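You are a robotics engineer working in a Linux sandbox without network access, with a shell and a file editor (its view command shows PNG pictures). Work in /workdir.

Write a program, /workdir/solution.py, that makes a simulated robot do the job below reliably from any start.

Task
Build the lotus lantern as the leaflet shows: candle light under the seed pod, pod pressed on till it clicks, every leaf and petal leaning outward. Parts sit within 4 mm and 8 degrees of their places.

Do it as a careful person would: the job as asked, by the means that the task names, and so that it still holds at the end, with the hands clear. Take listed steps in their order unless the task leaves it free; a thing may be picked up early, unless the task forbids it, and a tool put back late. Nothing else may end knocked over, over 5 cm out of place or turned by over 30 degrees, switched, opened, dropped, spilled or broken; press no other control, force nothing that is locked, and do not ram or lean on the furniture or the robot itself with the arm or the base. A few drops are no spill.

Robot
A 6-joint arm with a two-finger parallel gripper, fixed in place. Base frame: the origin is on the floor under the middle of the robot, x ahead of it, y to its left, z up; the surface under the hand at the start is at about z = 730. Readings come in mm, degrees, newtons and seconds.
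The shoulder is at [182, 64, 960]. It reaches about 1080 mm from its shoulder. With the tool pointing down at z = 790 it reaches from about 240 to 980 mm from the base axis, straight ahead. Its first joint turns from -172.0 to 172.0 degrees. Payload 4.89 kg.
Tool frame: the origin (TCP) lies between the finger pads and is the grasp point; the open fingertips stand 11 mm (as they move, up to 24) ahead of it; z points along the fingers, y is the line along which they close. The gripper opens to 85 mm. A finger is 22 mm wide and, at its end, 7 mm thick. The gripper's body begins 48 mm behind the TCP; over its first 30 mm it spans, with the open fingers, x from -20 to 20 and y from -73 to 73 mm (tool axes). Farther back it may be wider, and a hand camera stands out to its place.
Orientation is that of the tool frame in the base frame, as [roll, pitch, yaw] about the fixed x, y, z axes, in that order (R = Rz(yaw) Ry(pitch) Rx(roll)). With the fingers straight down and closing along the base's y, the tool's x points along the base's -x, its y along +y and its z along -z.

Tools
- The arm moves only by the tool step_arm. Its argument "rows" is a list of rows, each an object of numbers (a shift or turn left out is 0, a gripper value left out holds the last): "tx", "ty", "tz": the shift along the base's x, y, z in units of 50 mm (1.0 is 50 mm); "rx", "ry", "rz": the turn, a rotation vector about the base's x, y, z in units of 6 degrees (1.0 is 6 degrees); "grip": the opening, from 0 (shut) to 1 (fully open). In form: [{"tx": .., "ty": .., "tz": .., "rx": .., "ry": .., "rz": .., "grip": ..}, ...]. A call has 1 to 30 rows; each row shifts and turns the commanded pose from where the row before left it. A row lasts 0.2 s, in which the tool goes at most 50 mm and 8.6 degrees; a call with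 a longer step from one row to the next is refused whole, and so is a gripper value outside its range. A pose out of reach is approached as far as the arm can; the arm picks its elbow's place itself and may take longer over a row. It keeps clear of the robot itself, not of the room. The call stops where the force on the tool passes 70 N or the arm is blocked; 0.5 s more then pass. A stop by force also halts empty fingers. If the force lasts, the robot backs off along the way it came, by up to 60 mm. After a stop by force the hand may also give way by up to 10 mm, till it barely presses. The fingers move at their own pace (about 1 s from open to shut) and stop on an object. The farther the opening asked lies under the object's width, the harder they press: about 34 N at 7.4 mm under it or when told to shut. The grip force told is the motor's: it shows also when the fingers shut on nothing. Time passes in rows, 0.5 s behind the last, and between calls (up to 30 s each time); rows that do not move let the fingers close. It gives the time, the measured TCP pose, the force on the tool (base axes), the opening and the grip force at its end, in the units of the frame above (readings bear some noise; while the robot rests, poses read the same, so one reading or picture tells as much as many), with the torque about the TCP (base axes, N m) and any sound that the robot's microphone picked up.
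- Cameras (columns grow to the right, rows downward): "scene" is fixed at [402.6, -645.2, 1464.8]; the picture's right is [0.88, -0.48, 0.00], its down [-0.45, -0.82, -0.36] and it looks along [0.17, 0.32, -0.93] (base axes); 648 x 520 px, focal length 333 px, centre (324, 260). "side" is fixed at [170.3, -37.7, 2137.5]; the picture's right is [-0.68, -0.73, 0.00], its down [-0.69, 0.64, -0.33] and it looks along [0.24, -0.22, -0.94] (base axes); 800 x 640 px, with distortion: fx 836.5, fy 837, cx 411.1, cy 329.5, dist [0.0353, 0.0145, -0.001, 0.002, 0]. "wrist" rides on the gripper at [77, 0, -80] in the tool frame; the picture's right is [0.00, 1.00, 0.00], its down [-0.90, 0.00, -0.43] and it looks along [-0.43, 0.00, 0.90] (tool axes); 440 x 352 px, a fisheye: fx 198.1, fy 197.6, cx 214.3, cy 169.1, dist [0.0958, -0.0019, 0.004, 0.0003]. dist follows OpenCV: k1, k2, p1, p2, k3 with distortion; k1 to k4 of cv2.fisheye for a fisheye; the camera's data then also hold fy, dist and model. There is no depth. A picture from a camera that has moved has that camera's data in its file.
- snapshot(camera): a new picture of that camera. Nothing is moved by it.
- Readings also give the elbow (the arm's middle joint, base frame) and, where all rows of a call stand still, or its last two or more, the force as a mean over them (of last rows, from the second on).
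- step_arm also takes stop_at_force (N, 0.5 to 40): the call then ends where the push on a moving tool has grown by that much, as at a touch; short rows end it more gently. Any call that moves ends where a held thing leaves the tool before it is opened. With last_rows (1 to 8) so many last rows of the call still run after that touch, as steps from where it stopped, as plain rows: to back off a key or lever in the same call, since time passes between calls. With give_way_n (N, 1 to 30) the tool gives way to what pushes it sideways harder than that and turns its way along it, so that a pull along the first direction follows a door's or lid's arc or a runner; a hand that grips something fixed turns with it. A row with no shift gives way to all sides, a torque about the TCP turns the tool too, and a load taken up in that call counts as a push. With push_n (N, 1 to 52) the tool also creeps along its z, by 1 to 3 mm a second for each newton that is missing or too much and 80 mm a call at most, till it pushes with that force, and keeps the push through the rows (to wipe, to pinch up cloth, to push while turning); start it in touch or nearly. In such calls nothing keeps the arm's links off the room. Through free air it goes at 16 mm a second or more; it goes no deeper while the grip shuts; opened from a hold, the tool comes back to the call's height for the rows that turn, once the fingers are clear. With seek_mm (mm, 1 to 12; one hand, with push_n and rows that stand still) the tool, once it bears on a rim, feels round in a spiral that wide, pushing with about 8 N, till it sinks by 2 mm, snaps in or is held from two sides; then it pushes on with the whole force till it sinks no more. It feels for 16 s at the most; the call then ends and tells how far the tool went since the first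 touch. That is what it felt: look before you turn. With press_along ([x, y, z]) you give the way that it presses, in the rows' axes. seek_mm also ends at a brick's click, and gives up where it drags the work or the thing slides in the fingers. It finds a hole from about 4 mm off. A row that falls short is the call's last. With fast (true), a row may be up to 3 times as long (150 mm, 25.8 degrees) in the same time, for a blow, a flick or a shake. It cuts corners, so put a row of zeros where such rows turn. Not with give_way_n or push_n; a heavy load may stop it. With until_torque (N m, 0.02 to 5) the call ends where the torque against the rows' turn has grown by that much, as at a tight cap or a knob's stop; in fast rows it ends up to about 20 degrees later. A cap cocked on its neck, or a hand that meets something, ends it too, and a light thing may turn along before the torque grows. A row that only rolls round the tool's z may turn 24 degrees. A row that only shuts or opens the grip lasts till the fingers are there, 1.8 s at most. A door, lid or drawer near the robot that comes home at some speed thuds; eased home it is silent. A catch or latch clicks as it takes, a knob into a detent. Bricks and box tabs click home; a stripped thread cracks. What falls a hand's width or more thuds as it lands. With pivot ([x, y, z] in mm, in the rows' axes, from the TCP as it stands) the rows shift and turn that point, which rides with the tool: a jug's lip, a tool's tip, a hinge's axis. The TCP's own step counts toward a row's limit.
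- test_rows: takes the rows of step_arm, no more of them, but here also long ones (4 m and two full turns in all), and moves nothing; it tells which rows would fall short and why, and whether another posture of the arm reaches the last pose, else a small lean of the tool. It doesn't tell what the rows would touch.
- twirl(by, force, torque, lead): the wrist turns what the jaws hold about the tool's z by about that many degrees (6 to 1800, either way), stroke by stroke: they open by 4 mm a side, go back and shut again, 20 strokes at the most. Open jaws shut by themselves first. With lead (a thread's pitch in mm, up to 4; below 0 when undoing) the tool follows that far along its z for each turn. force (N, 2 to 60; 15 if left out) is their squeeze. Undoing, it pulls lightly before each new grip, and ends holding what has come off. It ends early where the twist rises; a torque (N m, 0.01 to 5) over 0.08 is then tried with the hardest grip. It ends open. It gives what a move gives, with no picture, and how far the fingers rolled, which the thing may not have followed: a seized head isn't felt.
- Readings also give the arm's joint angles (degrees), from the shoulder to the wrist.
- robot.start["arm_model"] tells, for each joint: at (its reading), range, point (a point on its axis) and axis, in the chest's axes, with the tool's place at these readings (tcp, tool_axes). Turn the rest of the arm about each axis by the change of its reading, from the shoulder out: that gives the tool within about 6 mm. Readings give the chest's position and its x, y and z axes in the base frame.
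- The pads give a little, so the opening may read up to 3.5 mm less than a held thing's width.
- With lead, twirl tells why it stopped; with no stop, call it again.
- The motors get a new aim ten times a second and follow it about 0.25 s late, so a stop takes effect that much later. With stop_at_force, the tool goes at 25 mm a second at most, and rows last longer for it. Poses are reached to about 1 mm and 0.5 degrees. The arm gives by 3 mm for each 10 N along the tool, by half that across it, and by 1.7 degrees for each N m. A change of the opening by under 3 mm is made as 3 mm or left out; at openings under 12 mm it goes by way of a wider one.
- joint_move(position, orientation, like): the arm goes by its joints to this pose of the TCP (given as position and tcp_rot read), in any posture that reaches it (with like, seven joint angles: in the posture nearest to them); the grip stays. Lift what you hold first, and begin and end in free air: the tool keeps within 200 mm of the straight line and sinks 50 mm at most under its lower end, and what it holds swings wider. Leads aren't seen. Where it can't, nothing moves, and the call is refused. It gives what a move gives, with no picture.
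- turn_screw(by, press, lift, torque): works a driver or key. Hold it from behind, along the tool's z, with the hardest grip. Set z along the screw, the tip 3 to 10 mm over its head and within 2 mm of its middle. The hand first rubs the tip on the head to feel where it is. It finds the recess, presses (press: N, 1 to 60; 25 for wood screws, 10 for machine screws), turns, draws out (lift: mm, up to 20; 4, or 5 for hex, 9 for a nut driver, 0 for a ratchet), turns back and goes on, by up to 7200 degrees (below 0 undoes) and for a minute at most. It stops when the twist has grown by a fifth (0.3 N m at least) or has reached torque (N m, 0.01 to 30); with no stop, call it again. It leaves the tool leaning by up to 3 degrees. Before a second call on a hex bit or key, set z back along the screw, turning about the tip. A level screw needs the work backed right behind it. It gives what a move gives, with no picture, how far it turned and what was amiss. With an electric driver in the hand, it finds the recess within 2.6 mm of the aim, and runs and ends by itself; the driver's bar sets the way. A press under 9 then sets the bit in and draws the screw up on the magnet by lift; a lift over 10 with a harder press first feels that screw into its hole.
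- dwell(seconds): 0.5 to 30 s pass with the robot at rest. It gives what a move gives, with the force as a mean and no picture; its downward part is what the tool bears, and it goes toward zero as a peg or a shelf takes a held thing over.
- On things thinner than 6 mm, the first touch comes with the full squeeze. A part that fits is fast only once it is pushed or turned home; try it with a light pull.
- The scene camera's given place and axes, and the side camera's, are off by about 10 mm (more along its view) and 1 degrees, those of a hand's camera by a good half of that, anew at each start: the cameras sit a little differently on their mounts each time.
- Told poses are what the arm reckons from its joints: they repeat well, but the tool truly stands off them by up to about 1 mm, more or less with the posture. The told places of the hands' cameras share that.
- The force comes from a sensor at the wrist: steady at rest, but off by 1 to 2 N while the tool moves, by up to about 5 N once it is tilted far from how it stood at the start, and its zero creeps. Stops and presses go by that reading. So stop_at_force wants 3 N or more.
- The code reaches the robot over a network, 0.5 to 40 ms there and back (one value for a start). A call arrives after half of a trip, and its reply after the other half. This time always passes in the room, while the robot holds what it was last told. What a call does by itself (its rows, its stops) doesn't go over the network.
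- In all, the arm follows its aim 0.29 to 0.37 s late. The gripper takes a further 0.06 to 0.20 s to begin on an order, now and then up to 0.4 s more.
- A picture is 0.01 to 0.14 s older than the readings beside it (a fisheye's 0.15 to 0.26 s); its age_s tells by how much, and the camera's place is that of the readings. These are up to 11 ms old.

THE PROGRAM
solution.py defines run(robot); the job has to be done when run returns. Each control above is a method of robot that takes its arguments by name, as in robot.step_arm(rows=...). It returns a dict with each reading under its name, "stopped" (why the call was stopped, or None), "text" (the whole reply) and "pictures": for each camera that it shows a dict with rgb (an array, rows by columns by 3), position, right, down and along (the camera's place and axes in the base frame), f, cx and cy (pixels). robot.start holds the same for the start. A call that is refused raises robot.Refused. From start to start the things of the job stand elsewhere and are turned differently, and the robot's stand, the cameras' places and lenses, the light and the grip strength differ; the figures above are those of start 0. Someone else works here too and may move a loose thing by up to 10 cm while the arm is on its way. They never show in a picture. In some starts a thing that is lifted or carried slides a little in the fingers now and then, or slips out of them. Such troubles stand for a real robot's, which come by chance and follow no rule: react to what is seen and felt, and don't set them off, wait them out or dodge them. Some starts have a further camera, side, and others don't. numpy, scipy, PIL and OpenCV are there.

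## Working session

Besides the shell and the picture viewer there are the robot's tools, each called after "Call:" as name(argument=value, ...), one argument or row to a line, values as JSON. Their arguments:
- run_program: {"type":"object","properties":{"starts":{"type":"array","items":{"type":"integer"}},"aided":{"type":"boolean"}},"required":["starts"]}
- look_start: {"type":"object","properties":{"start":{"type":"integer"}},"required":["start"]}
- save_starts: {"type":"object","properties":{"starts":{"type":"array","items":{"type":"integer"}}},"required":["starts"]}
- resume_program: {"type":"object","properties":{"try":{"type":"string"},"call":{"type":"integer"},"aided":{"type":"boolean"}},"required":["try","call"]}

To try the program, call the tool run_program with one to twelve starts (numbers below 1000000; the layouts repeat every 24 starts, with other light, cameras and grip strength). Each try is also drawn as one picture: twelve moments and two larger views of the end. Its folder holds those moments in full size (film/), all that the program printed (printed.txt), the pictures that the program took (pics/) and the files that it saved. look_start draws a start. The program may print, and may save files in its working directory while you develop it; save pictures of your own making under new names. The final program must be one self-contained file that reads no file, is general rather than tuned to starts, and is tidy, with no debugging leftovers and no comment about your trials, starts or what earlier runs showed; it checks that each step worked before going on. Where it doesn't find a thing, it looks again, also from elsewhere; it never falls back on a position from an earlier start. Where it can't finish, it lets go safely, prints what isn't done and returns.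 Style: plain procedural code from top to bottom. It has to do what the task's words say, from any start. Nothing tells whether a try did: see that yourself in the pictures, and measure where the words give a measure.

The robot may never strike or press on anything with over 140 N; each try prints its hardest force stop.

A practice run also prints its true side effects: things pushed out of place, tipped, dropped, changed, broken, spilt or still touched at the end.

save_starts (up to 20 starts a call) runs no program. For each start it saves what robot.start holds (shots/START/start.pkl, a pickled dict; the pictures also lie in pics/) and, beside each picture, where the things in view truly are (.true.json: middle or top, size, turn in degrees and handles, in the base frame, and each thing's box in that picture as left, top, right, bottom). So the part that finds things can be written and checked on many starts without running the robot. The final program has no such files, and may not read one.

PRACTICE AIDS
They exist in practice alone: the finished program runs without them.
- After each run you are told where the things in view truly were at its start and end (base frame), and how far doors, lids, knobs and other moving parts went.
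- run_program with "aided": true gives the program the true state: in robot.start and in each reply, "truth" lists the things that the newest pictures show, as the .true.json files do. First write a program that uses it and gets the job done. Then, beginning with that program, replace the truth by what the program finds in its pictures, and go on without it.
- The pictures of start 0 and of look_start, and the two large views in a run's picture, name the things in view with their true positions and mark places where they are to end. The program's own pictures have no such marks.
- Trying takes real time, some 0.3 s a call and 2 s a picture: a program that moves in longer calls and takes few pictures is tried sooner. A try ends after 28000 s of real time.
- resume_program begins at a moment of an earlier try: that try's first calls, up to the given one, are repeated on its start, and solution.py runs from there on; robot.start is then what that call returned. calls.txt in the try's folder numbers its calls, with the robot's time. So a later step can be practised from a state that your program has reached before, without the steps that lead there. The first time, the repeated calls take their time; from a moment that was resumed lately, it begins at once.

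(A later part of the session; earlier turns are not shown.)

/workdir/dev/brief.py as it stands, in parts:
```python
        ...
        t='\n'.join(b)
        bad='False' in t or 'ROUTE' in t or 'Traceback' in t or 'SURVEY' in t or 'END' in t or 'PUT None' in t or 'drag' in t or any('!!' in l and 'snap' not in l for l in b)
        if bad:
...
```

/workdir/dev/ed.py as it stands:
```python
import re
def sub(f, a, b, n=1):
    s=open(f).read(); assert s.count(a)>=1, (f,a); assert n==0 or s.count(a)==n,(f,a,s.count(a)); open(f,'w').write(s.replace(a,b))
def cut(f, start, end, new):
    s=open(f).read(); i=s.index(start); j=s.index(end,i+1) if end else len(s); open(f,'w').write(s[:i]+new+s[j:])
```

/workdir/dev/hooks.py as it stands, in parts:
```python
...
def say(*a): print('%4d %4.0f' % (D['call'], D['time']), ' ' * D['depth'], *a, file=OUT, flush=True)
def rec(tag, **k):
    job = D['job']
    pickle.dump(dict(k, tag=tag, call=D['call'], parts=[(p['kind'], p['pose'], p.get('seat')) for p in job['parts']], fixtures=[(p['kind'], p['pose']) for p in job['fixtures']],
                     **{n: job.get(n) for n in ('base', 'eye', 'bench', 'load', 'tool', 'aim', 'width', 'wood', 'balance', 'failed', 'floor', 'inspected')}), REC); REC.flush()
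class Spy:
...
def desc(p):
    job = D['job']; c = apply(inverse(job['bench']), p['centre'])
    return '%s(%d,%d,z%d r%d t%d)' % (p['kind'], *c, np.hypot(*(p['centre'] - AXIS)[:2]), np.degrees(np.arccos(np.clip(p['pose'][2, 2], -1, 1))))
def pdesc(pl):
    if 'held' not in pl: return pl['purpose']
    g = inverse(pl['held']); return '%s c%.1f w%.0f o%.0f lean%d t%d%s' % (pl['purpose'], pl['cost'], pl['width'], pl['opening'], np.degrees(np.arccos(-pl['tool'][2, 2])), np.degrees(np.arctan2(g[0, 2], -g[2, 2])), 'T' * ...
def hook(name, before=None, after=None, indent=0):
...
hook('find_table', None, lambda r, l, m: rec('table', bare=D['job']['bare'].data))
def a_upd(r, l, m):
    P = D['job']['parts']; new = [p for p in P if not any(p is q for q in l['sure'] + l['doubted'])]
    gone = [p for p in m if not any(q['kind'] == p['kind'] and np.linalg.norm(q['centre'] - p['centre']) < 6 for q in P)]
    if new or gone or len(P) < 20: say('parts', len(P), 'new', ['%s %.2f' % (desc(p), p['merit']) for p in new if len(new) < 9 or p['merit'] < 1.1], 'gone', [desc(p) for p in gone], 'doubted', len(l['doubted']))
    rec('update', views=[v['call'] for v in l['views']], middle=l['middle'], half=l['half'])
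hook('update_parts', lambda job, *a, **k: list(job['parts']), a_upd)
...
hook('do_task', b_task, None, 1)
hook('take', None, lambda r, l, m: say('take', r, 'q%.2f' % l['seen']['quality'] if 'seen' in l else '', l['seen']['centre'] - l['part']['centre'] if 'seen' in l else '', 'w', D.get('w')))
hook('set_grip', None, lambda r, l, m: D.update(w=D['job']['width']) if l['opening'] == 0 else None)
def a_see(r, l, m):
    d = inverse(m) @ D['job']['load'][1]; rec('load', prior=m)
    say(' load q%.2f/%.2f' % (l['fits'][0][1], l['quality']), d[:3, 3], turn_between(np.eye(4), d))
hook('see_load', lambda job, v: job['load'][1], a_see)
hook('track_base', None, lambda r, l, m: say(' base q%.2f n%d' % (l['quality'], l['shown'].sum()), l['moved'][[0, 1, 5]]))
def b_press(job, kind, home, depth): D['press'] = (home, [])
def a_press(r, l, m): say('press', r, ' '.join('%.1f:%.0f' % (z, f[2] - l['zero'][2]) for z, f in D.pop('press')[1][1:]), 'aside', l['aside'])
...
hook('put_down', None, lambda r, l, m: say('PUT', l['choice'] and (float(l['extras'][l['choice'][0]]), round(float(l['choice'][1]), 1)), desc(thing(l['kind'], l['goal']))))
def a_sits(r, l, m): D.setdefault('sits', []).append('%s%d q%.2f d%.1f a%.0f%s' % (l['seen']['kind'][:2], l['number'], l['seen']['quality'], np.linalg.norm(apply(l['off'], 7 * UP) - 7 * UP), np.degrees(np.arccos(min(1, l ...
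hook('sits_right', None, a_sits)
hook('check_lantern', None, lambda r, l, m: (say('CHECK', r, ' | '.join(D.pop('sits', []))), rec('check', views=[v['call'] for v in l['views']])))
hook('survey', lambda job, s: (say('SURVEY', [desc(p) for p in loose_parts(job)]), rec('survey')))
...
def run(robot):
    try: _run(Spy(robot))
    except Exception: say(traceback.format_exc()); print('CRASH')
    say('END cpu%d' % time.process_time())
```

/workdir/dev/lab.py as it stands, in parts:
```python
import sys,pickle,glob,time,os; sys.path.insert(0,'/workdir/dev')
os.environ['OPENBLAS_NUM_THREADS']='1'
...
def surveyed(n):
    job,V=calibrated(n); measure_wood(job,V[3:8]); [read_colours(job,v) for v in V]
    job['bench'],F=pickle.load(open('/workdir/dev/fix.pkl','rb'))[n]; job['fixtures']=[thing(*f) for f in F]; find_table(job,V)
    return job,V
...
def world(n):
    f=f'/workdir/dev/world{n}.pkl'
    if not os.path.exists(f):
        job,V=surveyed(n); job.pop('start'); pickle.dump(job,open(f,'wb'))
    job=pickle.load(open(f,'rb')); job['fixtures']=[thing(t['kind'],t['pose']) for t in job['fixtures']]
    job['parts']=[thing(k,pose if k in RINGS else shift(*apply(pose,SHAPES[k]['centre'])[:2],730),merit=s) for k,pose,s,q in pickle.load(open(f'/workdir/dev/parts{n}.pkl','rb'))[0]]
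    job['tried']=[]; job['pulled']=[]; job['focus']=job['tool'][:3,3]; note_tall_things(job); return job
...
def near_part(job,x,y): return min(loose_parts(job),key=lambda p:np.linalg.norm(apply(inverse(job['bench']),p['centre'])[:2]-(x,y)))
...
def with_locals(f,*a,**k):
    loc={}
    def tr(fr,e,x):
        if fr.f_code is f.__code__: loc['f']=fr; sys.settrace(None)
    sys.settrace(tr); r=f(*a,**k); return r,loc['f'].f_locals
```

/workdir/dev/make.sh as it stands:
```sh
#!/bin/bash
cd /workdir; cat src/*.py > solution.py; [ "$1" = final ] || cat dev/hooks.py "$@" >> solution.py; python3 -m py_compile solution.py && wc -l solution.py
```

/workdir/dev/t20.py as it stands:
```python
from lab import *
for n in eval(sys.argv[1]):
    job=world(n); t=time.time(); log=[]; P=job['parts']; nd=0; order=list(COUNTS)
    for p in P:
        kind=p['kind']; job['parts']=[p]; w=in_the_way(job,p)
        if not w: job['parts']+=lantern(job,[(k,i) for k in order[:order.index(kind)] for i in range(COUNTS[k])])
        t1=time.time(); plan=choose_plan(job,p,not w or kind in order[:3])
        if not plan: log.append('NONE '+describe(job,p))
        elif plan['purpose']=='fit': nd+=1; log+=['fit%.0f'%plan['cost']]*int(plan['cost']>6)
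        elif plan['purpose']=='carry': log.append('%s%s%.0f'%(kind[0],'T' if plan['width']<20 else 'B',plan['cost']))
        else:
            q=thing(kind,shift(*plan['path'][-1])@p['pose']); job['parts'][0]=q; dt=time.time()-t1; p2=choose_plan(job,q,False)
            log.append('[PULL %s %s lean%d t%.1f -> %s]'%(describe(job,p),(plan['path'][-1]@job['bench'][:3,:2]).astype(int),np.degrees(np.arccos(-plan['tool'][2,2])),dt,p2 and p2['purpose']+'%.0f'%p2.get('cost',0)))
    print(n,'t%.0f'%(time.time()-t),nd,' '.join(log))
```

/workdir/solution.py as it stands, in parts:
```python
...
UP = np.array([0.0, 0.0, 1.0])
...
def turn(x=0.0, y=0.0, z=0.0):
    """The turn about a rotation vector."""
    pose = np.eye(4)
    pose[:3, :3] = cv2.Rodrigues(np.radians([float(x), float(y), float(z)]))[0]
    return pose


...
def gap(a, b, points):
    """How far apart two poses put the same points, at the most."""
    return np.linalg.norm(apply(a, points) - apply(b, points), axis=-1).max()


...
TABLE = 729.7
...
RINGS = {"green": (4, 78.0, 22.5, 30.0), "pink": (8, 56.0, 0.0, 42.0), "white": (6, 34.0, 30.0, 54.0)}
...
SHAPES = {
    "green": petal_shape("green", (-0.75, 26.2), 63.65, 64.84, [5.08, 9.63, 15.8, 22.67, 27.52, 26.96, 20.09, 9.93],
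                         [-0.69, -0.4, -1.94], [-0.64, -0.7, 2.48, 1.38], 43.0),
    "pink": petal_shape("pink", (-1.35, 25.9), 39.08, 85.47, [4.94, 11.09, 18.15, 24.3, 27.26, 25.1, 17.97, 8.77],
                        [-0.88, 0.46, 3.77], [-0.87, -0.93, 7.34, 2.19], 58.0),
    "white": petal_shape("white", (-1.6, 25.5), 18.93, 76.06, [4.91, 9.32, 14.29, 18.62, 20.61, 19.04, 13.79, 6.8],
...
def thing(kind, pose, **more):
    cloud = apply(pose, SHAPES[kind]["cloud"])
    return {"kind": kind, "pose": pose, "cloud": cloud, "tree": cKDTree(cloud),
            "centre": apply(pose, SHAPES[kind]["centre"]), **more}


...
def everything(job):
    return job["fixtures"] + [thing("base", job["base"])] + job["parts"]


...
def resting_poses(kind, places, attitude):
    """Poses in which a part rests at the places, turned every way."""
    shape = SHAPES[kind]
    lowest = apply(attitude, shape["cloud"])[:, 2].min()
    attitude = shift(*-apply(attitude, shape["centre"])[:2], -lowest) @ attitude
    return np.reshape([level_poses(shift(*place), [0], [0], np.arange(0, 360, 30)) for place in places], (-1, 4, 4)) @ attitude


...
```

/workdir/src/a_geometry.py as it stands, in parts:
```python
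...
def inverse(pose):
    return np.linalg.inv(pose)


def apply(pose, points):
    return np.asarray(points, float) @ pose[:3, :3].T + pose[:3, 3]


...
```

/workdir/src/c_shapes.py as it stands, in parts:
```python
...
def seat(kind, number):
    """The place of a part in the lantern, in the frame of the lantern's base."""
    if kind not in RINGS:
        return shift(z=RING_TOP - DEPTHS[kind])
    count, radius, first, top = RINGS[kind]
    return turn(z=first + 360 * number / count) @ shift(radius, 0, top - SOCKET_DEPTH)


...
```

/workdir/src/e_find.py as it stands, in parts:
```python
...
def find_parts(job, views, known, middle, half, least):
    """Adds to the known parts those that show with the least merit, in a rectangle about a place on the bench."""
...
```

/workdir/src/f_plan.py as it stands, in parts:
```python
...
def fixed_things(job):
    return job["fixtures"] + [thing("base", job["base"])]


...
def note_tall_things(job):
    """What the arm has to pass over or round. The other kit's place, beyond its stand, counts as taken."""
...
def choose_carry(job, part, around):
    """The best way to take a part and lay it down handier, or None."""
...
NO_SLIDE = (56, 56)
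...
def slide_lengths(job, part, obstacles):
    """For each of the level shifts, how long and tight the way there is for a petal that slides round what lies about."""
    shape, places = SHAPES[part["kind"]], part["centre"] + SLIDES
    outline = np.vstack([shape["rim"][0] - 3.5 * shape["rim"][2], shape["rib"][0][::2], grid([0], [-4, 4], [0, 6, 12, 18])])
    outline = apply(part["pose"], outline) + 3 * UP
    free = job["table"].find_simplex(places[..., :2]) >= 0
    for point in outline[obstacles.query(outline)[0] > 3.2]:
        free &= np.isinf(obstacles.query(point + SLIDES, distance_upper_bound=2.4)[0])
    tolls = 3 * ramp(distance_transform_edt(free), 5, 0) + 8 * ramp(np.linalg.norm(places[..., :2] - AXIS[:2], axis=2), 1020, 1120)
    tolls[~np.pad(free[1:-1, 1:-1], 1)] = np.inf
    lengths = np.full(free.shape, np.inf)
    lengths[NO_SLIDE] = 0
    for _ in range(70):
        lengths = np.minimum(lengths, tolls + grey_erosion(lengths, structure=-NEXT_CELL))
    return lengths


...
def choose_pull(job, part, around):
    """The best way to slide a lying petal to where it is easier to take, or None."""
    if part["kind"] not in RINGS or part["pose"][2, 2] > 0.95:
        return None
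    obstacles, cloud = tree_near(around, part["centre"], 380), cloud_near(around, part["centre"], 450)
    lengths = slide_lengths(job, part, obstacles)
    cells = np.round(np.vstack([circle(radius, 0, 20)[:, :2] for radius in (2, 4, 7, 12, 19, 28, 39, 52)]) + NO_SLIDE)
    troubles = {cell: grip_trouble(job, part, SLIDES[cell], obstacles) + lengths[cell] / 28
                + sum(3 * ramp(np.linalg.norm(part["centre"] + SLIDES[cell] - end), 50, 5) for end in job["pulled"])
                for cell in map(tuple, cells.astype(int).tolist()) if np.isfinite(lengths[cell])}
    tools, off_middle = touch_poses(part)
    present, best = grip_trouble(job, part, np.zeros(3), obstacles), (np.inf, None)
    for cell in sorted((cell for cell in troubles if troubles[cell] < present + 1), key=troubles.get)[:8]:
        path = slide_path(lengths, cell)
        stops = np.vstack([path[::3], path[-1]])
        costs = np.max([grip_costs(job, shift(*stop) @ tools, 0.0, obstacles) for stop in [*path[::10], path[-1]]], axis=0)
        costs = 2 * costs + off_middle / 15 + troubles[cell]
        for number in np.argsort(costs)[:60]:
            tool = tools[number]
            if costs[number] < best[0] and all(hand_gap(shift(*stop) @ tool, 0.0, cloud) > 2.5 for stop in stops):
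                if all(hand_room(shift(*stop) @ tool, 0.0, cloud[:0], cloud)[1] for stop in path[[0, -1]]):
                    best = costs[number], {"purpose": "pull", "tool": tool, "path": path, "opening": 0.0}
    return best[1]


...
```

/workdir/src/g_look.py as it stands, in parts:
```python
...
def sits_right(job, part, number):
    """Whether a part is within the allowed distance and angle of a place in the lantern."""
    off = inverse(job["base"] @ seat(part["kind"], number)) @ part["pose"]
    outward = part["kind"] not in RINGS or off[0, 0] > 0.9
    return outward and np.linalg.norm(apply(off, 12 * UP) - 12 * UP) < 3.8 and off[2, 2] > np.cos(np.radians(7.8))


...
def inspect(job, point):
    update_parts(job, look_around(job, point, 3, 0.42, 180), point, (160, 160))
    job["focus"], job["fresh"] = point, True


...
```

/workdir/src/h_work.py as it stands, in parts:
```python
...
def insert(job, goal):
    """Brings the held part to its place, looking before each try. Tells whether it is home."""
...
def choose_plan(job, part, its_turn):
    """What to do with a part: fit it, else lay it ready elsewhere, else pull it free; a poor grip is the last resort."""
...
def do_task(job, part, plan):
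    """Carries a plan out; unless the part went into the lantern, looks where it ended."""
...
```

View /workdir/v/a.png

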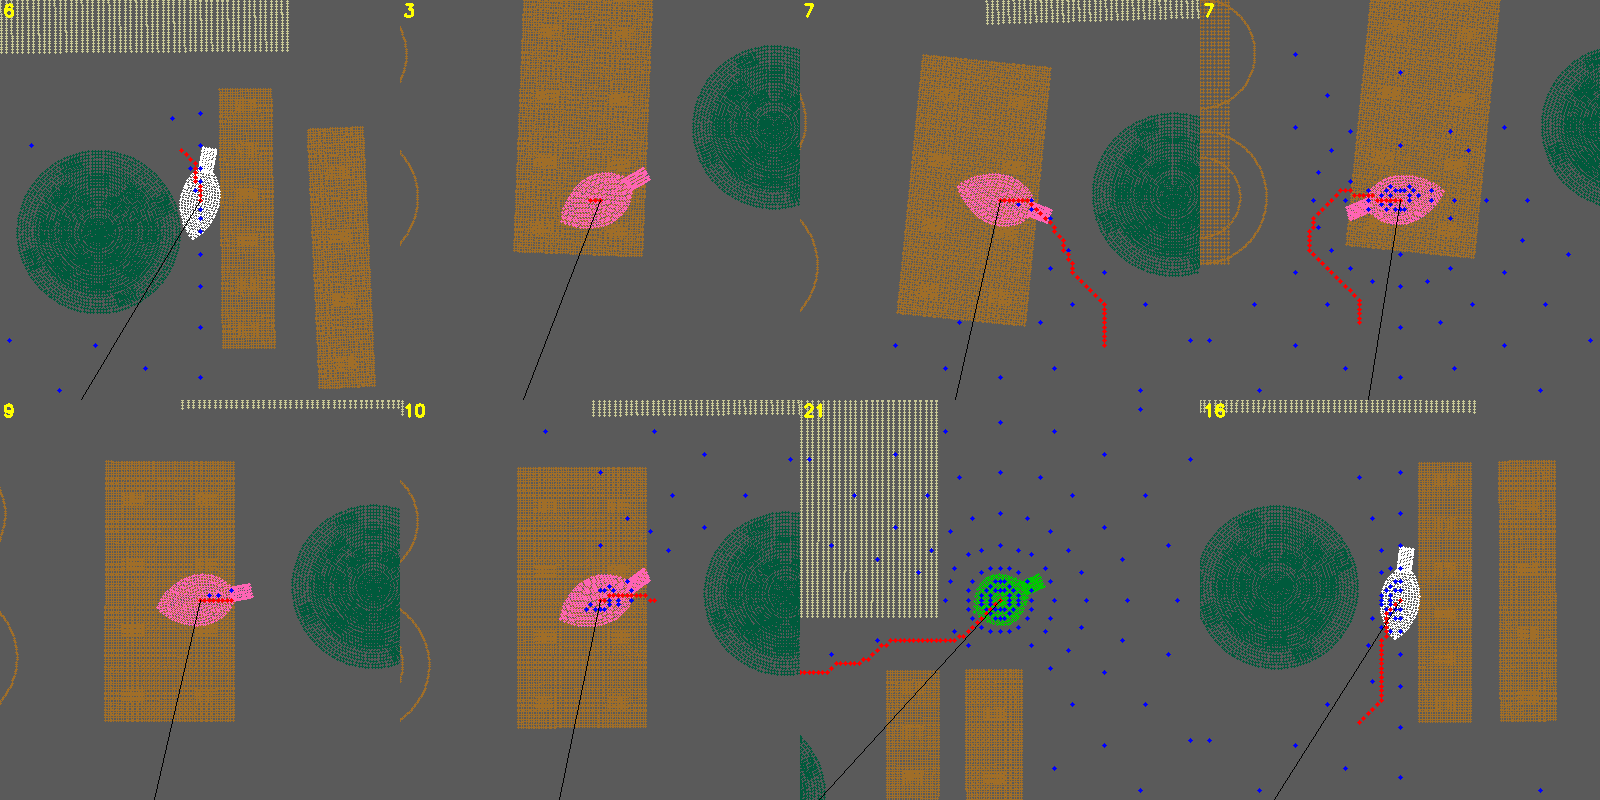

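```bash
cd /workdir && cat > /tmp/e.py <<'E'
import sys; sys.path.insert(0,'/workdir/dev')
from ed import *
f='src/f_plan.py'
sub(f,'''    free = job["table"].find_simplex(places[..., :2]) >= 0
''','''    from_stand = job["fixtures"][2]["tree"].query(places, distance_upper_bound=70)[0]
    free = (job["table"].find_simplex(places[..., :2]) >= 0) & (from_stand > min(from_stand[NO_SLIDE] - 5, 65))
''')
sub(f,'lengths[cell] / 28','lengths[cell] / 22')
f='dev/hooks.py'
sub(f,"'failed', 'floor', 'inspected')","'tried', 'pulled', 'floor', 'focus', 'fresh')")
sub(f,"if 'held' not in pl: return pl['purpose']","if 'held' not in pl: return 'pull %s n%d lean%d' % ((pl['path'][-1] @ D['job']['bench'][:3, :2]).round(), len(pl['path']), np.degrees(np.arccos(-pl['tool'][2, 2])))")
cut(f,"def a_upd","    rec('update'",r'''def a_upd(r, l, m):
    P = D['job']['parts']; far = lambda A, B: [p for p in A if not any(q['kind'] == p['kind'] and gap(q['pose'], p['pose'], [(0, 0, 0), SHAPES[p['kind']]['centre']]) < 7 and ('seat' in p) == ('seat' in q) for q in B)]
    new, gone = far(P, m), far(m, P)
    if new or gone: say('parts', len(P), 'new', ['%s %.2f' % (desc(p), p.get('merit', 9)) for p in new if len(new) < 9 or p.get('merit', 9) < 1.1], 'gone', [desc(p) for p in gone], 'doubted', len(l['doubted']))
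''')
cut(f,"hook('take', None","hook('set_grip'",r'''hook('approach', None, lambda r, l, m: say('approach', r is not None, 'q%.2f s%.1f' % (l['seen']['quality'], l['seen']['shown']) if 'seen' in l else '', l['seen']['centre'] - l['part']['centre'] if 'seen' in l else ''))
hook('take', lambda *a: D.update(w=None), lambda r, l, m: say('take', r, 'w', D.get('w')))
hook('held_back', None, lambda r, l, m: D.update(hb='%s@%.1f' % (r, l['step'])))
def b_pull(job, tool, path): D['press'] = (tool, [])
hook('pull', b_pull, lambda r, l, m: say('pulled %d/%d' % (l['step'], len(l['path']) - 1), ' '.join('%.0f:%.0f/%.0f' % (z, f[2] - l['zero'][2], np.hypot(*(f - l['zero'])[:2])) for z, f in D.pop('press')[1][3:-1])))
''')
sub(f,"say(' load q%.2f/%.2f' % (l['fits'][0][1], l['quality'])","say(' load q%.2f/k%.2f' % (l['quality'], l['kept'])")
sub(f,"lambda job, v: job['load'][1]","lambda job, v, m=0: job['load'][1]")
sub(f,"def b_press(job, kind, home, depth)","def b_press(job, kind, home)")
sub(f,"'aside', l['aside']))","'aside', l['aside'], D.pop('hb', '')))")
cut(f,"def a_sits","hook('check_lantern'",r'''def a_second(r, l, m):
    p = l['part']
    if 'seat' in p:
        off = inverse(D['job']['base'] @ seat(p['kind'], p['seat'])) @ r['pose']; ok = r['shown'] < .35 or (r['quality'] > .3 and sits_right(D['job'], r, p['seat']))
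        D.setdefault('sits', []).append('%s%d q%.2f s%.1f d%.1f a%.0f%s' % (p['kind'][:2], p['seat'], r['quality'], r['shown'], np.linalg.norm(apply(off, 12 * UP) - 12 * UP), np.degrees(np.arccos(min(1, off[2, 2]))), '' if ok else ' BAD'))
hook('second_look', None, a_second)
''')
sub(f,"say('END cpu%d' % time.process_time())","import resource; say('END cpu%d mem%d' % (time.process_time(), resource.getrusage(0).ru_maxrss / 1024))")
sub('dev/brief.py',"'drag' in t","'pull' in t")
E
python3 /tmp/e.py; cat > dev/e6.py <<'E'
def build(job):
    def hard(p):
        if p['kind'] not in RINGS: return False
        if p['pose'][2, :3] @ SHAPES[p['kind']]['rest'][2, :3] < 0: return True
        pl = choose_carry(job, p, fixed_things(job)); return not pl or pl['cost'] > 6
    spots = [(p['kind'], p['centre']) for p in job['parts'] if hard(p)]
    say('HARD', len(spots))
    for kind, c in spots[:3]:
        inspect(job, c)
        for _ in range(4):
            p = min([p for p in job['parts'] if p['kind'] == kind], key=lambda p: np.linalg.norm(p['centre'] - job['focus']))
            plan = choose_plan(job, p, False)
            if not plan: say('NOPLAN False', desc(p)); break
            if plan['purpose'] != 'pull' and not hard(p): break
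            do_task(job, p, plan)
    return True
E
dev/make.sh dev/e6.py; /usr/bin/time -v python3 dev/t20.py "[7]" 2>&1 | grep -i "maximum res" ; python3 - <<'E'
import sys; sys.path.insert(0,'dev'); sys.argv=['x','[7]']
import resource
exec(open('dev/lab.py').read()); print(resource.getrusage(0).ru_maxrss/1024)
job,V=surveyed(7); print(resource.getrusage(0).ru_maxrss/1024)
job['parts']=find_parts(job,V[3:],[],apply(job['bench'],[-30,-40,0]),(460,620),1.1); print(resource.getrusage(0).ru_maxrss/1024)
job.update(tried=[],pulled=[]); note_tall_things(job)
for p in job['parts'][::3]: choose_plan(job,p,False)
print(resource.getrusage(0).ru_maxrss/1024)
E
free -m
```

```text
1903 solution.py
137.703125
213.0625
268.4765625
278.484375
               total        used        free      shared  buff/cache   available
Mem:            3984         396        3305          13         509        3587
Swap:              0           0           0Traceback (most recent call last):
  File "/tmp/e.py", line 26, in <module>
    sub(f,"'aside', l['aside']))","'aside', l['aside'], D.pop('hb', '')))")
    ~~~^^^^^^^^^^^^^^^^^^^^^^^^^^^^^^^^^^^^^^^^^^^^^^^^^^^^^^^^^^^^^^^^^^^^
  File "/workdir/dev/ed.py", line 3, in sub
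    s=open(f).read(); assert s.count(a)>=1, (f,a); assert n==0 or s.count(a)==n,(f,a,s.count(a)); open(f,'w').write(s.replace(a,b))
                             ^^^^^^^^^^^^^
AssertionError: ('dev/hooks.py', "'aside', l['aside']))")
```

```bash
cd /workdir && cat > /tmp/e.py <<'E'
import sys; sys.path.insert(0,'/workdir/dev')
from ed import *
f='dev/hooks.py'
sub(f,"'aside', l['aside'])","'aside', l['aside'], D.pop('hb', ''))")
cut(f,"def a_sits","hook('check_lantern'",r'''def a_second(r, l, m):
    p = l['part']
    if 'seat' in p:
        off = inverse(D['job']['base'] @ seat(p['kind'], p['seat'])) @ r['pose']; ok = r['shown'] < .35 or (r['quality'] > .3 and sits_right(D['job'], r, p['seat']))
        D.setdefault('sits', []).append('%s%d q%.2f s%.1f d%.1f a%.0f%s' % (p['kind'][:2], p['seat'], r['quality'], r['shown'], np.linalg.norm(apply(off, 12 * UP) - 12 * UP), np.degrees(np.arccos(min(1, off[2, 2]))), '' if ok else ' BAD'))
hook('second_look', None, a_second)
''')
sub(f,"say('END cpu%d' % time.process_time())","import resource; say('END cpu%d mem%d' % (time.process_time(), resource.getrusage(0).ru_maxrss / 1024))")
sub('dev/brief.py',"'drag' in t","'pull' in t")
E
python3 /tmp/e.py; dev/make.sh dev/e6.py; python3 -m pyflakes solution.py 2>&1 | head; cat > dev/t32.py <<'E'
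from lab import *
job=world(4); p=near_part(job,-192,-53)
def test(p):
    t=time.time(); pl,l=with_locals(choose_carry,job,p,everything(job,p))
    if not pl: return 'NONE'
    g=l['goals'][0]; return '%s%.0f/%.0f'%('T' if pl['width']<20 else 'B',np.degrees(np.arctan2(-g[2,0],g[2,2])),pl['cost'])
print(test(p))
for kind in RINGS:
    t=time.time(); job['parts']=[]
    print(kind,[test(thing(kind,P)) for P in resting_poses(kind,[np.r_[p['centre'][:2],TABLE+.8]],SHAPES[kind]['overturned'])[::2]],time.time()-t)
for kind in ('pod','candle'): print(kind,[test(thing(kind,P)) for P in resting_poses(kind,[np.r_[p['centre'][:2],TABLE]],turn(y=88))[::2]])
E
python3 dev/t32.py
```

```text
1907 solution.py
python3.13: No module named pyflakes
T-109/2
green ['T95/3', 'T95/3', 'T109/4', 'T95/4', 'T95/4', 'T95/4'] 1.6816868782043457
pink ['T110/7', 'T110/3', 'T-129/2', 'T110/5', 'T110/4', 'T110/4'] 1.870607614517212
white ['B6/6', 'T124/7', 'B-109/2', 'T124/7', 'T124/7', 'T138/5'] 1.991424798965454
pod ['B-0/2', 'B-0/2', 'B-0/2', 'B-0/2', 'B-0/2', 'B-0/2']
candle ['B-0/3', 'B-0/2', 'B-0/2', 'B-0/2', 'B-0/2', 'B-0/3']
```

Call:
run_program(
  starts=[0,3,4,6,7,9,16,20],
  aided=true,
)

```text
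start 0: the program ran to its end; ended at 244 s after 157 calls; force stops 0; side effects: none; picture: runs/010_start0/film.png
truly, at the start (base frame, mm): green leaf middle [451.0, -695.0, 732.0], turned 101.0 degrees; green leaf middle [612.0, -602.0, 768.0], turned 0.0 degrees; green leaf middle [550.0, -731.0, 732.0], turned 39.0 degrees; green leaf middle [840.0, -604.0, 732.0], turned -144.0 degrees; pink petal middle [693.0, -27.0, 740.0], turned 95.0 degrees; pink petal middle [610.0, -65.0, 787.0], turned 0.0 degrees; pink petal middle [865.0, -38.0, 734.0], turned 64.0 degrees; pink petal middle [401.0, -41.0, 734.0], turned 44.0 degrees; pink petal middle [513.0, -205.0, 734.0], turned -15.0 degrees; pink petal middle [569.0, -173.0, 748.0], turned 112.0 degrees; pink petal middle [682.0, -145.0, 787.0], turned 0.0 degrees; pink petal middle [776.0, -186.0, 739.0], turned -36.0 degrees; white petal middle [762.0, -359.0, 736.0], turned 75.0 degrees; white petal middle [714.0, -690.0, 736.0], turned 18.0 degrees; white petal middle [399.0, -427.0, 736.0], turned -146.0 degrees; white petal middle [458.0, -615.0, 742.0], turned 12.0 degrees
truly, at the end (base frame, mm): green leaf middle [451.0, -695.0, 732.0], turned 101.0 degrees; green leaf middle [612.0, -602.0, 768.0], turned 0.0 degrees; green leaf middle [550.0, -731.0, 732.0], turned 39.0 degrees; green leaf middle [840.0, -604.0, 732.0], turned -144.0 degrees; pink petal middle [693.0, -27.0, 740.0], turned 95.0 degrees; pink petal middle [610.0, -65.0, 787.0], turned 0.0 degrees; pink petal middle [865.0, -38.0, 734.0], turned 64.0 degrees; pink petal middle [401.0, -41.0, 734.0], turned 44.0 degrees; pink petal middle [513.0, -205.0, 734.0], turned -15.0 degrees; pink petal middle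 [569.0, -173.0, 748.0], turned 112.0 degrees; pink petal middle [682.0, -145.0, 787.0], turned 0.0 degrees; pink petal middle [776.0, -186.0, 739.0], turned -36.0 degrees; white petal middle [780.0, -353.0, 736.0], turned 52.0 degrees; white petal middle [714.0, -690.0, 736.0], turned 18.0 degrees; white petal middle [399.0, -427.0, 736.0], turned -146.0 degrees; white petal middle [458.0, -615.0, 742.0], turned 12.0 degrees
The lantern is built.

start 3: the program ran to its end; ended at 206 s after 135 calls; force stops 0; side effects: none; picture: runs/010_start3/film.png
truly, at the start (base frame, mm): green leaf middle [539.0, -655.0, 768.0], turned 0.0 degrees; green leaf middle [596.0, -760.0, 732.0], turned -86.0 degrees; green leaf middle [679.0, -655.0, 768.0], turned 0.0 degrees; green leaf middle [872.0, -652.0, 732.0], turned -134.0 degrees; pink petal middle [548.0, -126.0, 787.0], turned -2.0 degrees; pink petal middle [620.0, -129.0, 787.0], turned -2.0 degrees; pink petal middle [766.0, -118.0, 747.0], turned 84.0 degrees; pink petal middle [732.0, -32.0, 734.0], turned -24.0 degrees; pink petal middle [405.0, -109.0, 734.0], turned -78.0 degrees; pink petal middle [552.0, -192.0, 746.0], turned 118.0 degrees; pink petal middle [368.0, -328.0, 734.0], turned -120.0 degrees; pink petal middle [765.0, -207.0, 744.0], turned 76.0 degrees; white petal middle [645.0, -507.0, 736.0], turned -1.0 degrees; white petal middle [418.0, -677.0, 736.0], turned -132.0 degrees; white petal middle [416.0, -526.0, 736.0], turned -168.0 degrees; white petal middle [428.0, -386.0, 736.0], turned 100.0 degrees
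truly, at the end (base frame, mm): green leaf middle [539.0, -655.0, 768.0], turned 0.0 degrees; green leaf middle [596.0, -760.0, 732.0], turned -86.0 degrees; green leaf middle [679.0, -655.0, 768.0], turned 0.0 degrees; green leaf middle [872.0, -652.0, 732.0], turned -134.0 degrees; pink petal middle [548.0, -126.0, 787.0], turned -2.0 degrees; pink petal middle [620.0, -129.0, 787.0], turned -2.0 degrees; pink petal middle [767.0, -118.0, 747.0], turned 83.0 degrees; pink petal middle [732.0, -32.0, 734.0], turned -24.0 degrees; pink petal middle [405.0, -109.0, 734.0], turned -78.0 degrees; pink petal middle [556.0, -222.0, 744.0], turned 102.0 degrees; pink petal middle [368.0, -328.0, 734.0], turned -120.0 degrees; pink petal middle [765.0, -207.0, 744.0], turned 76.0 degrees; white petal middle [645.0, -507.0, 736.0], turned -1.0 degrees; white petal middle [418.0, -677.0, 736.0], turned -132.0 degrees; white petal middle [416.0, -526.0, 736.0], turned -168.0 degrees; white petal middle [428.0, -386.0, 736.0], turned 100.0 degrees
The lantern is built.

start 4: the program ran to its end; ended at 361 s after 213 calls; force stops 0; side effects: none; picture: runs/010_start4/film.png
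truly, at the start (base frame, mm): green leaf middle [536.0, -601.0, 768.0], turned 0.0 degrees; green leaf middle [416.0, -700.0, 732.0], turned 175.0 degrees; green leaf middle [632.0, -644.0, 738.0], turned -140.0 degrees; green leaf middle [855.0, -640.0, 732.0], turned 23.0 degrees; pink petal middle [783.0, 2.0, 734.0], turned -85.0 degrees; pink petal middle [610.0, -65.0, 787.0], turned 0.0 degrees; pink petal middle [682.0, -65.0, 787.0], turned 0.0 degrees; pink petal middle [754.0, -65.0, 787.0], turned 0.0 degrees; pink petal middle [487.0, -98.0, 749.0], turned -62.0 degrees; pink petal middle [384.0, -282.0, 734.0], turned 147.0 degrees; pink petal middle [548.0, -158.0, 744.0], turned 85.0 degrees; pink petal middle [757.0, -151.0, 747.0], turned 0.0 degrees; white petal middle [468.0, -247.0, 736.0], turned -177.0 degrees; white petal middle [565.0, -508.0, 790.0], turned 9.0 degrees; white petal middle [808.0, -479.0, 759.0], turned 17.0 degrees; white petal middle [752.0, -670.0, 736.0], turned 57.0 degrees
truly, at the end (base frame, mm): green leaf middle [536.0, -601.0, 768.0], turned 0.0 degrees; green leaf middle [416.0, -700.0, 732.0], turned 175.0 degrees; green leaf middle [632.0, -644.0, 738.0], turned -140.0 degrees; green leaf middle [401.0, -542.0, 732.0], turned -180.0 degrees; pink petal middle [783.0, 2.0, 734.0], turned -85.0 degrees; pink petal middle [610.0, -65.0, 787.0], turned 0.0 degrees; pink petal middle [682.0, -65.0, 787.0], turned 0.0 degrees; pink petal middle [754.0, -65.0, 787.0], turned 0.0 degrees; pink petal middle [487.0, -98.0, 749.0], turned -62.0 degrees; pink petal middle [384.0, -282.0, 734.0], turned 147.0 degrees; pink petal middle [548.0, -158.0, 744.0], turned 85.0 degrees; pink petal middle [757.0, -151.0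, 747.0], turned 0.0 degrees; white petal middle [468.0, -247.0, 736.0], turned -177.0 degrees; white petal middle [565.0, -508.0, 790.0], turned 9.0 degrees; white petal middle [808.0, -479.0, 759.0], turned 17.0 degrees; white petal middle [673.0, -732.0, 736.0], turned 56.0 degrees
The lantern is built.

start 6: the program ran to its end; ended at 145 s after 87 calls; force stops 0; side effects: none; picture: runs/010_start6/film.png
truly, at the start (base frame, mm): green leaf middle [676.0, -676.0, 733.0], turned -166.0 degrees; green leaf middle [870.0, -562.0, 732.0], turned 173.0 degrees; green leaf middle [607.0, -547.0, 751.0], turned -89.0 degrees; green leaf middle [775.0, -541.0, 768.0], turned 3.0 degrees; pink petal middle [430.0, -42.0, 734.0], turned 47.0 degrees; pink petal middle [660.0, -15.0, 787.0], turned 0.0 degrees; pink petal middle [764.0, -141.0, 739.0], turned -21.0 degrees; pink petal middle [804.0, -15.0, 787.0], turned 0.0 degrees; pink petal middle [421.0, -230.0, 734.0], turned 154.0 degrees; pink petal middle [581.0, 26.0, 739.0], turned 120.0 degrees; pink petal middle [894.0, 25.0, 734.0], turned -147.0 degrees; pink petal middle [517.0, -347.0, 734.0], turned -137.0 degrees; white petal middle [564.0, -394.0, 736.0], turned 15.0 degrees; white petal middle [622.0, -647.0, 737.0], turned -38.0 degrees; white petal middle [818.0, -300.0, 736.0], turned -117.0 degrees; white petal middle [722.0, -393.0, 736.0], turned 170.0 degrees
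truly, at the end (base frame, mm): green leaf middle [676.0, -676.0, 733.0], turned -166.0 degrees; green leaf middle [870.0, -562.0, 732.0], turned 173.0 degrees; green leaf middle [607.0, -547.0, 751.0], turned -89.0 degrees; green leaf middle [775.0, -541.0, 768.0], turned 3.0 degrees; pink petal middle [430.0, -42.0, 734.0], turned 47.0 degrees; pink petal middle [660.0, -15.0, 787.0], turned 0.0 degrees; pink petal middle [764.0, -141.0, 739.0], turned -21.0 degrees; pink petal middle [804.0, -15.0, 787.0], turned 0.0 degrees; pink petal middle [421.0, -230.0, 734.0], turned 154.0 degrees; pink petal middle [581.0, 26.0, 739.0], turned 120.0 degrees; pink petal middle [894.0, 25.0, 734.0], turned -147.0 degrees; pink petal middle [517.0, -347.0, 734.0], turned -137.0 degrees; white petal middle [564.0, -394.0, 736.0], turned 15.0 degrees; white petal middle [622.0, -647.0, 737.0], turned -38.0 degrees; white petal middle [818.0, -300.0, 736.0], turned -117.0 degrees; white petal middle [739.0, -387.0, 736.0], turned 171.0 degrees
The lantern is built.

start 7: the program ran to its end; ended at 386 s after 249 calls; force stops 0; side effects: none; picture: runs/010_start7/film.png
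truly, at the start (base frame, mm): green leaf middle [599.0, -705.0, 732.0], turned -29.0 degrees; green leaf middle [741.0, -753.0, 732.0], turned 107.0 degrees; green leaf middle [729.0, -605.0, 768.0], turned 0.0 degrees; green leaf middle [901.0, -607.0, 732.0], turned -77.0 degrees; pink petal middle [496.0, -208.0, 734.0], turned 12.0 degrees; pink petal middle [597.0, -80.0, 748.0], turned -100.0 degrees; pink petal middle [672.0, -143.0, 744.0], turned 79.0 degrees; pink petal middle [732.0, -37.0, 740.0], turned 5.0 degrees; pink petal middle [531.0, -375.0, 734.0], turned 59.0 degrees; pink petal middle [919.0, -71.0, 734.0], turned -51.0 degrees; pink petal middle [803.0, -278.0, 740.0], turned -180.0 degrees; pink petal middle [809.0, -162.0, 787.0], turned -5.0 degrees; white petal middle [679.0, -490.0, 755.0], turned 71.0 degrees; white petal middle [531.0, -541.0, 747.0], turned 6.0 degrees; white petal middle [721.0, -485.0, 751.0], turned -44.0 degrees; white petal middle [799.0, -400.0, 736.0], turned -152.0 degrees
truly, at the end (base frame, mm): green leaf middle [599.0, -705.0, 732.0], turned -29.0 degrees; green leaf middle [741.0, -753.0, 732.0], turned 107.0 degrees; green leaf middle [729.0, -605.0, 768.0], turned 0.0 degrees; green leaf middle [908.0, -587.0, 732.0], turned -94.0 degrees; pink petal middle [496.0, -208.0, 734.0], turned 12.0 degrees; pink petal middle [600.0, -72.0, 747.0], turned -93.0 degrees; pink petal middle [657.0, -183.0, 744.0], turned 71.0 degrees; pink petal middle [731.0, -36.0, 740.0], turned 5.0 degrees; pink petal middle [531.0, -375.0, 734.0], turned 59.0 degrees; pink petal middle [919.0, -71.0, 734.0], turned -51.0 degrees; pink petal middle [803.0, -278.0, 740.0], turned -180.0 degrees; pink petal middle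 [807.0, -161.0, 787.0], turned -6.0 degrees; white petal middle [677.0, -482.0, 755.0], turned 75.0 degrees; white petal middle [531.0, -539.0, 747.0], turned 10.0 degrees; white petal middle [719.0, -473.0, 751.0], turned -42.0 degrees; white petal middle [799.0, -400.0, 736.0], turned -152.0 degrees
The lantern is built.

start 9: the program ran to its end; ended at 226 s after 138 calls; force stops 0; side effects: none; picture: runs/010_start9/film.png
truly, at the start (base frame, mm): green leaf middle [644.0, -706.0, 732.0], turned -70.0 degrees; green leaf middle [414.0, -640.0, 732.0], turned 147.0 degrees; green leaf middle [823.0, -577.0, 733.0], turned -47.0 degrees; green leaf middle [757.0, -721.0, 732.0], turned 35.0 degrees; pink petal middle [446.0, -77.0, 734.0], turned 139.0 degrees; pink petal middle [660.0, -65.0, 787.0], turned 0.0 degrees; pink petal middle [732.0, -65.0, 787.0], turned 0.0 degrees; pink petal middle [865.0, -10.0, 734.0], turned 108.0 degrees; pink petal middle [513.0, -225.0, 734.0], turned 85.0 degrees; pink petal middle [464.0, -341.0, 734.0], turned 109.0 degrees; pink petal middle [666.0, -143.0, 744.0], turned 99.0 degrees; pink petal middle [816.0, -135.0, 744.0], turned -110.0 degrees; white petal middle [472.0, -540.0, 736.0], turned -128.0 degrees; white petal middle [805.0, -278.0, 736.0], turned 172.0 degrees; white petal middle [844.0, -657.0, 736.0], turned 108.0 degrees; white petal middle [711.0, -457.0, 736.0], turned 178.0 degrees
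truly, at the end (base frame, mm): green leaf middle [644.0, -706.0, 732.0], turned -70.0 degrees; green leaf middle [414.0, -640.0, 732.0], turned 147.0 degrees; green leaf middle [823.0, -577.0, 733.0], turned -47.0 degrees; green leaf middle [691.0, -800.0, 732.0], turned 45.0 degrees; pink petal middle [446.0, -77.0, 734.0], turned 139.0 degrees; pink petal middle [660.0, -65.0, 787.0], turned 0.0 degrees; pink petal middle [732.0, -65.0, 787.0], turned 0.0 degrees; pink petal middle [865.0, -10.0, 734.0], turned 108.0 degrees; pink petal middle [513.0, -225.0, 734.0], turned 85.0 degrees; pink petal middle [464.0, -341.0, 734.0], turned 109.0 degrees; pink petal middle [674.0, -171.0, 744.0], turned 103.0 degrees; pink petal middle [816.0, -135.0, 744.0], turned -110.0 degrees; white petal middle [472.0, -540.0, 736.0], turned -128.0 degrees; white petal middle [805.0, -278.0, 736.0], turned 172.0 degrees; white petal middle [844.0, -657.0, 736.0], turned 108.0 degrees; white petal middle [711.0, -457.0, 736.0], turned 178.0 degrees
The lantern is built.

start 16: the program ran to its end; ended at 252 s after 164 calls; force stops 0; side effects: none; picture: runs/010_start16/film.png
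truly, at the start (base frame, mm): green leaf middle [518.0, -446.0, 732.0], turned 115.0 degrees; green leaf middle [516.0, -551.0, 732.0], turned -11.0 degrees; green leaf middle [676.0, -538.0, 744.0], turned 89.0 degrees; green leaf middle [804.0, -682.0, 732.0], turned 38.0 degrees; pink petal middle [454.0, -37.0, 734.0], turned 2.0 degrees; pink petal middle [464.0, -200.0, 734.0], turned 99.0 degrees; pink petal middle [775.0, -37.0, 757.0], turned -101.0 degrees; pink petal middle [731.0, -109.0, 758.0], turned 2.0 degrees; pink petal middle [564.0, -240.0, 734.0], turned 76.0 degrees; pink petal middle [706.0, -33.0, 757.0], turned -2.0 degrees; pink petal middle [944.0, 60.0, 734.0], turned 76.0 degrees; pink petal middle [854.0, -95.0, 787.0], turned 0.0 degrees; white petal middle [633.0, -416.0, 738.0], turned -55.0 degrees; white petal middle [825.0, -440.0, 750.0], turned -130.0 degrees; white petal middle [895.0, -500.0, 736.0], turned 103.0 degrees; white petal middle [669.0, -621.0, 736.0], turned 2.0 degrees
truly, at the end (base frame, mm): green leaf middle [518.0, -446.0, 732.0], turned 115.0 degrees; green leaf middle [516.0, -551.0, 732.0], turned -11.0 degrees; green leaf middle [676.0, -538.0, 744.0], turned 89.0 degrees; green leaf middle [751.0, -716.0, 732.0], turned 48.0 degrees; pink petal middle [454.0, -37.0, 734.0], turned 2.0 degrees; pink petal middle [464.0, -200.0, 734.0], turned 99.0 degrees; pink petal middle [775.0, -37.0, 757.0], turned -101.0 degrees; pink petal middle [731.0, -109.0, 758.0], turned 2.0 degrees; pink petal middle [564.0, -240.0, 734.0], turned 76.0 degrees; pink petal middle [706.0, -33.0, 757.0], turned -2.0 degrees; pink petal middle [944.0, 60.0, 734.0], turned 76.0 degrees; pink petal middle [854.0, -95.0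, 787.0], turned 0.0 degrees; white petal middle [604.0, -384.0, 736.0], turned -9.0 degrees; white petal middle [825.0, -440.0, 750.0], turned -130.0 degrees; white petal middle [895.0, -500.0, 736.0], turned 103.0 degrees; white petal middle [669.0, -621.0, 736.0], turned 2.0 degrees
The lantern is built.

start 20: the program ran to its end; ended at 194 s after 119 calls; force stops 0; side effects: none; picture: runs/010_start20/film.png
truly, at the start (base frame, mm): green leaf middle [373.0, -568.0, 732.0], turned 176.0 degrees; green leaf middle [445.0, -686.0, 732.0], turned -19.0 degrees; green leaf middle [478.0, -593.0, 732.0], turned 117.0 degrees; green leaf middle [828.0, -426.0, 732.0], turned -78.0 degrees; pink petal middle [464.0, -193.0, 736.0], turned 65.0 degrees; pink petal middle [737.0, -211.0, 744.0], turned 68.0 degrees; pink petal middle [628.0, -78.0, 740.0], turned 178.0 degrees; pink petal middle [844.0, -81.0, 734.0], turned -17.0 degrees; pink petal middle [509.0, -209.0, 735.0], turned 111.0 degrees; pink petal middle [814.0, -332.0, 734.0], turned -128.0 degrees; pink petal middle [414.0, -329.0, 734.0], turned 164.0 degrees; pink petal middle [845.0, -174.0, 734.0], turned 67.0 degrees; white petal middle [833.0, -491.0, 736.0], turned 40.0 degrees; white petal middle [508.0, -435.0, 736.0], turned 26.0 degrees; white petal middle [775.0, -692.0, 753.0], turned 100.0 degrees; white petal middle [657.0, -600.0, 753.0], turned -91.0 degrees
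truly, at the end (base frame, mm): green leaf middle [373.0, -568.0, 732.0], turned 176.0 degrees; green leaf middle [445.0, -686.0, 732.0], turned -19.0 degrees; green leaf middle [478.0, -593.0, 732.0], turned 117.0 degrees; green leaf middle [828.0, -426.0, 732.0], turned -78.0 degrees; pink petal middle [464.0, -193.0, 736.0], turned 65.0 degrees; pink petal middle [737.0, -211.0, 744.0], turned 68.0 degrees; pink petal middle [628.0, -78.0, 740.0], turned 178.0 degrees; pink petal middle [844.0, -81.0, 734.0], turned -17.0 degrees; pink petal middle [509.0, -209.0, 735.0], turned 111.0 degrees; pink petal middle [814.0, -332.0, 734.0], turned -128.0 degrees; pink petal middle [414.0, -329.0, 734.0], turned 164.0 degrees; pink petal middle [847.0, -202.0, 734.0], turned 63.0 degrees; white petal middle [833.0, -491.0, 736.0], turned 40.0 degrees; white petal middle [508.0, -435.0, 736.0], turned 26.0 degrees; white petal middle [775.0, -692.0, 753.0], turned 100.0 degrees; white petal middle [657.0, -600.0, 753.0], turned -91.0 degrees
The lantern is built.
```

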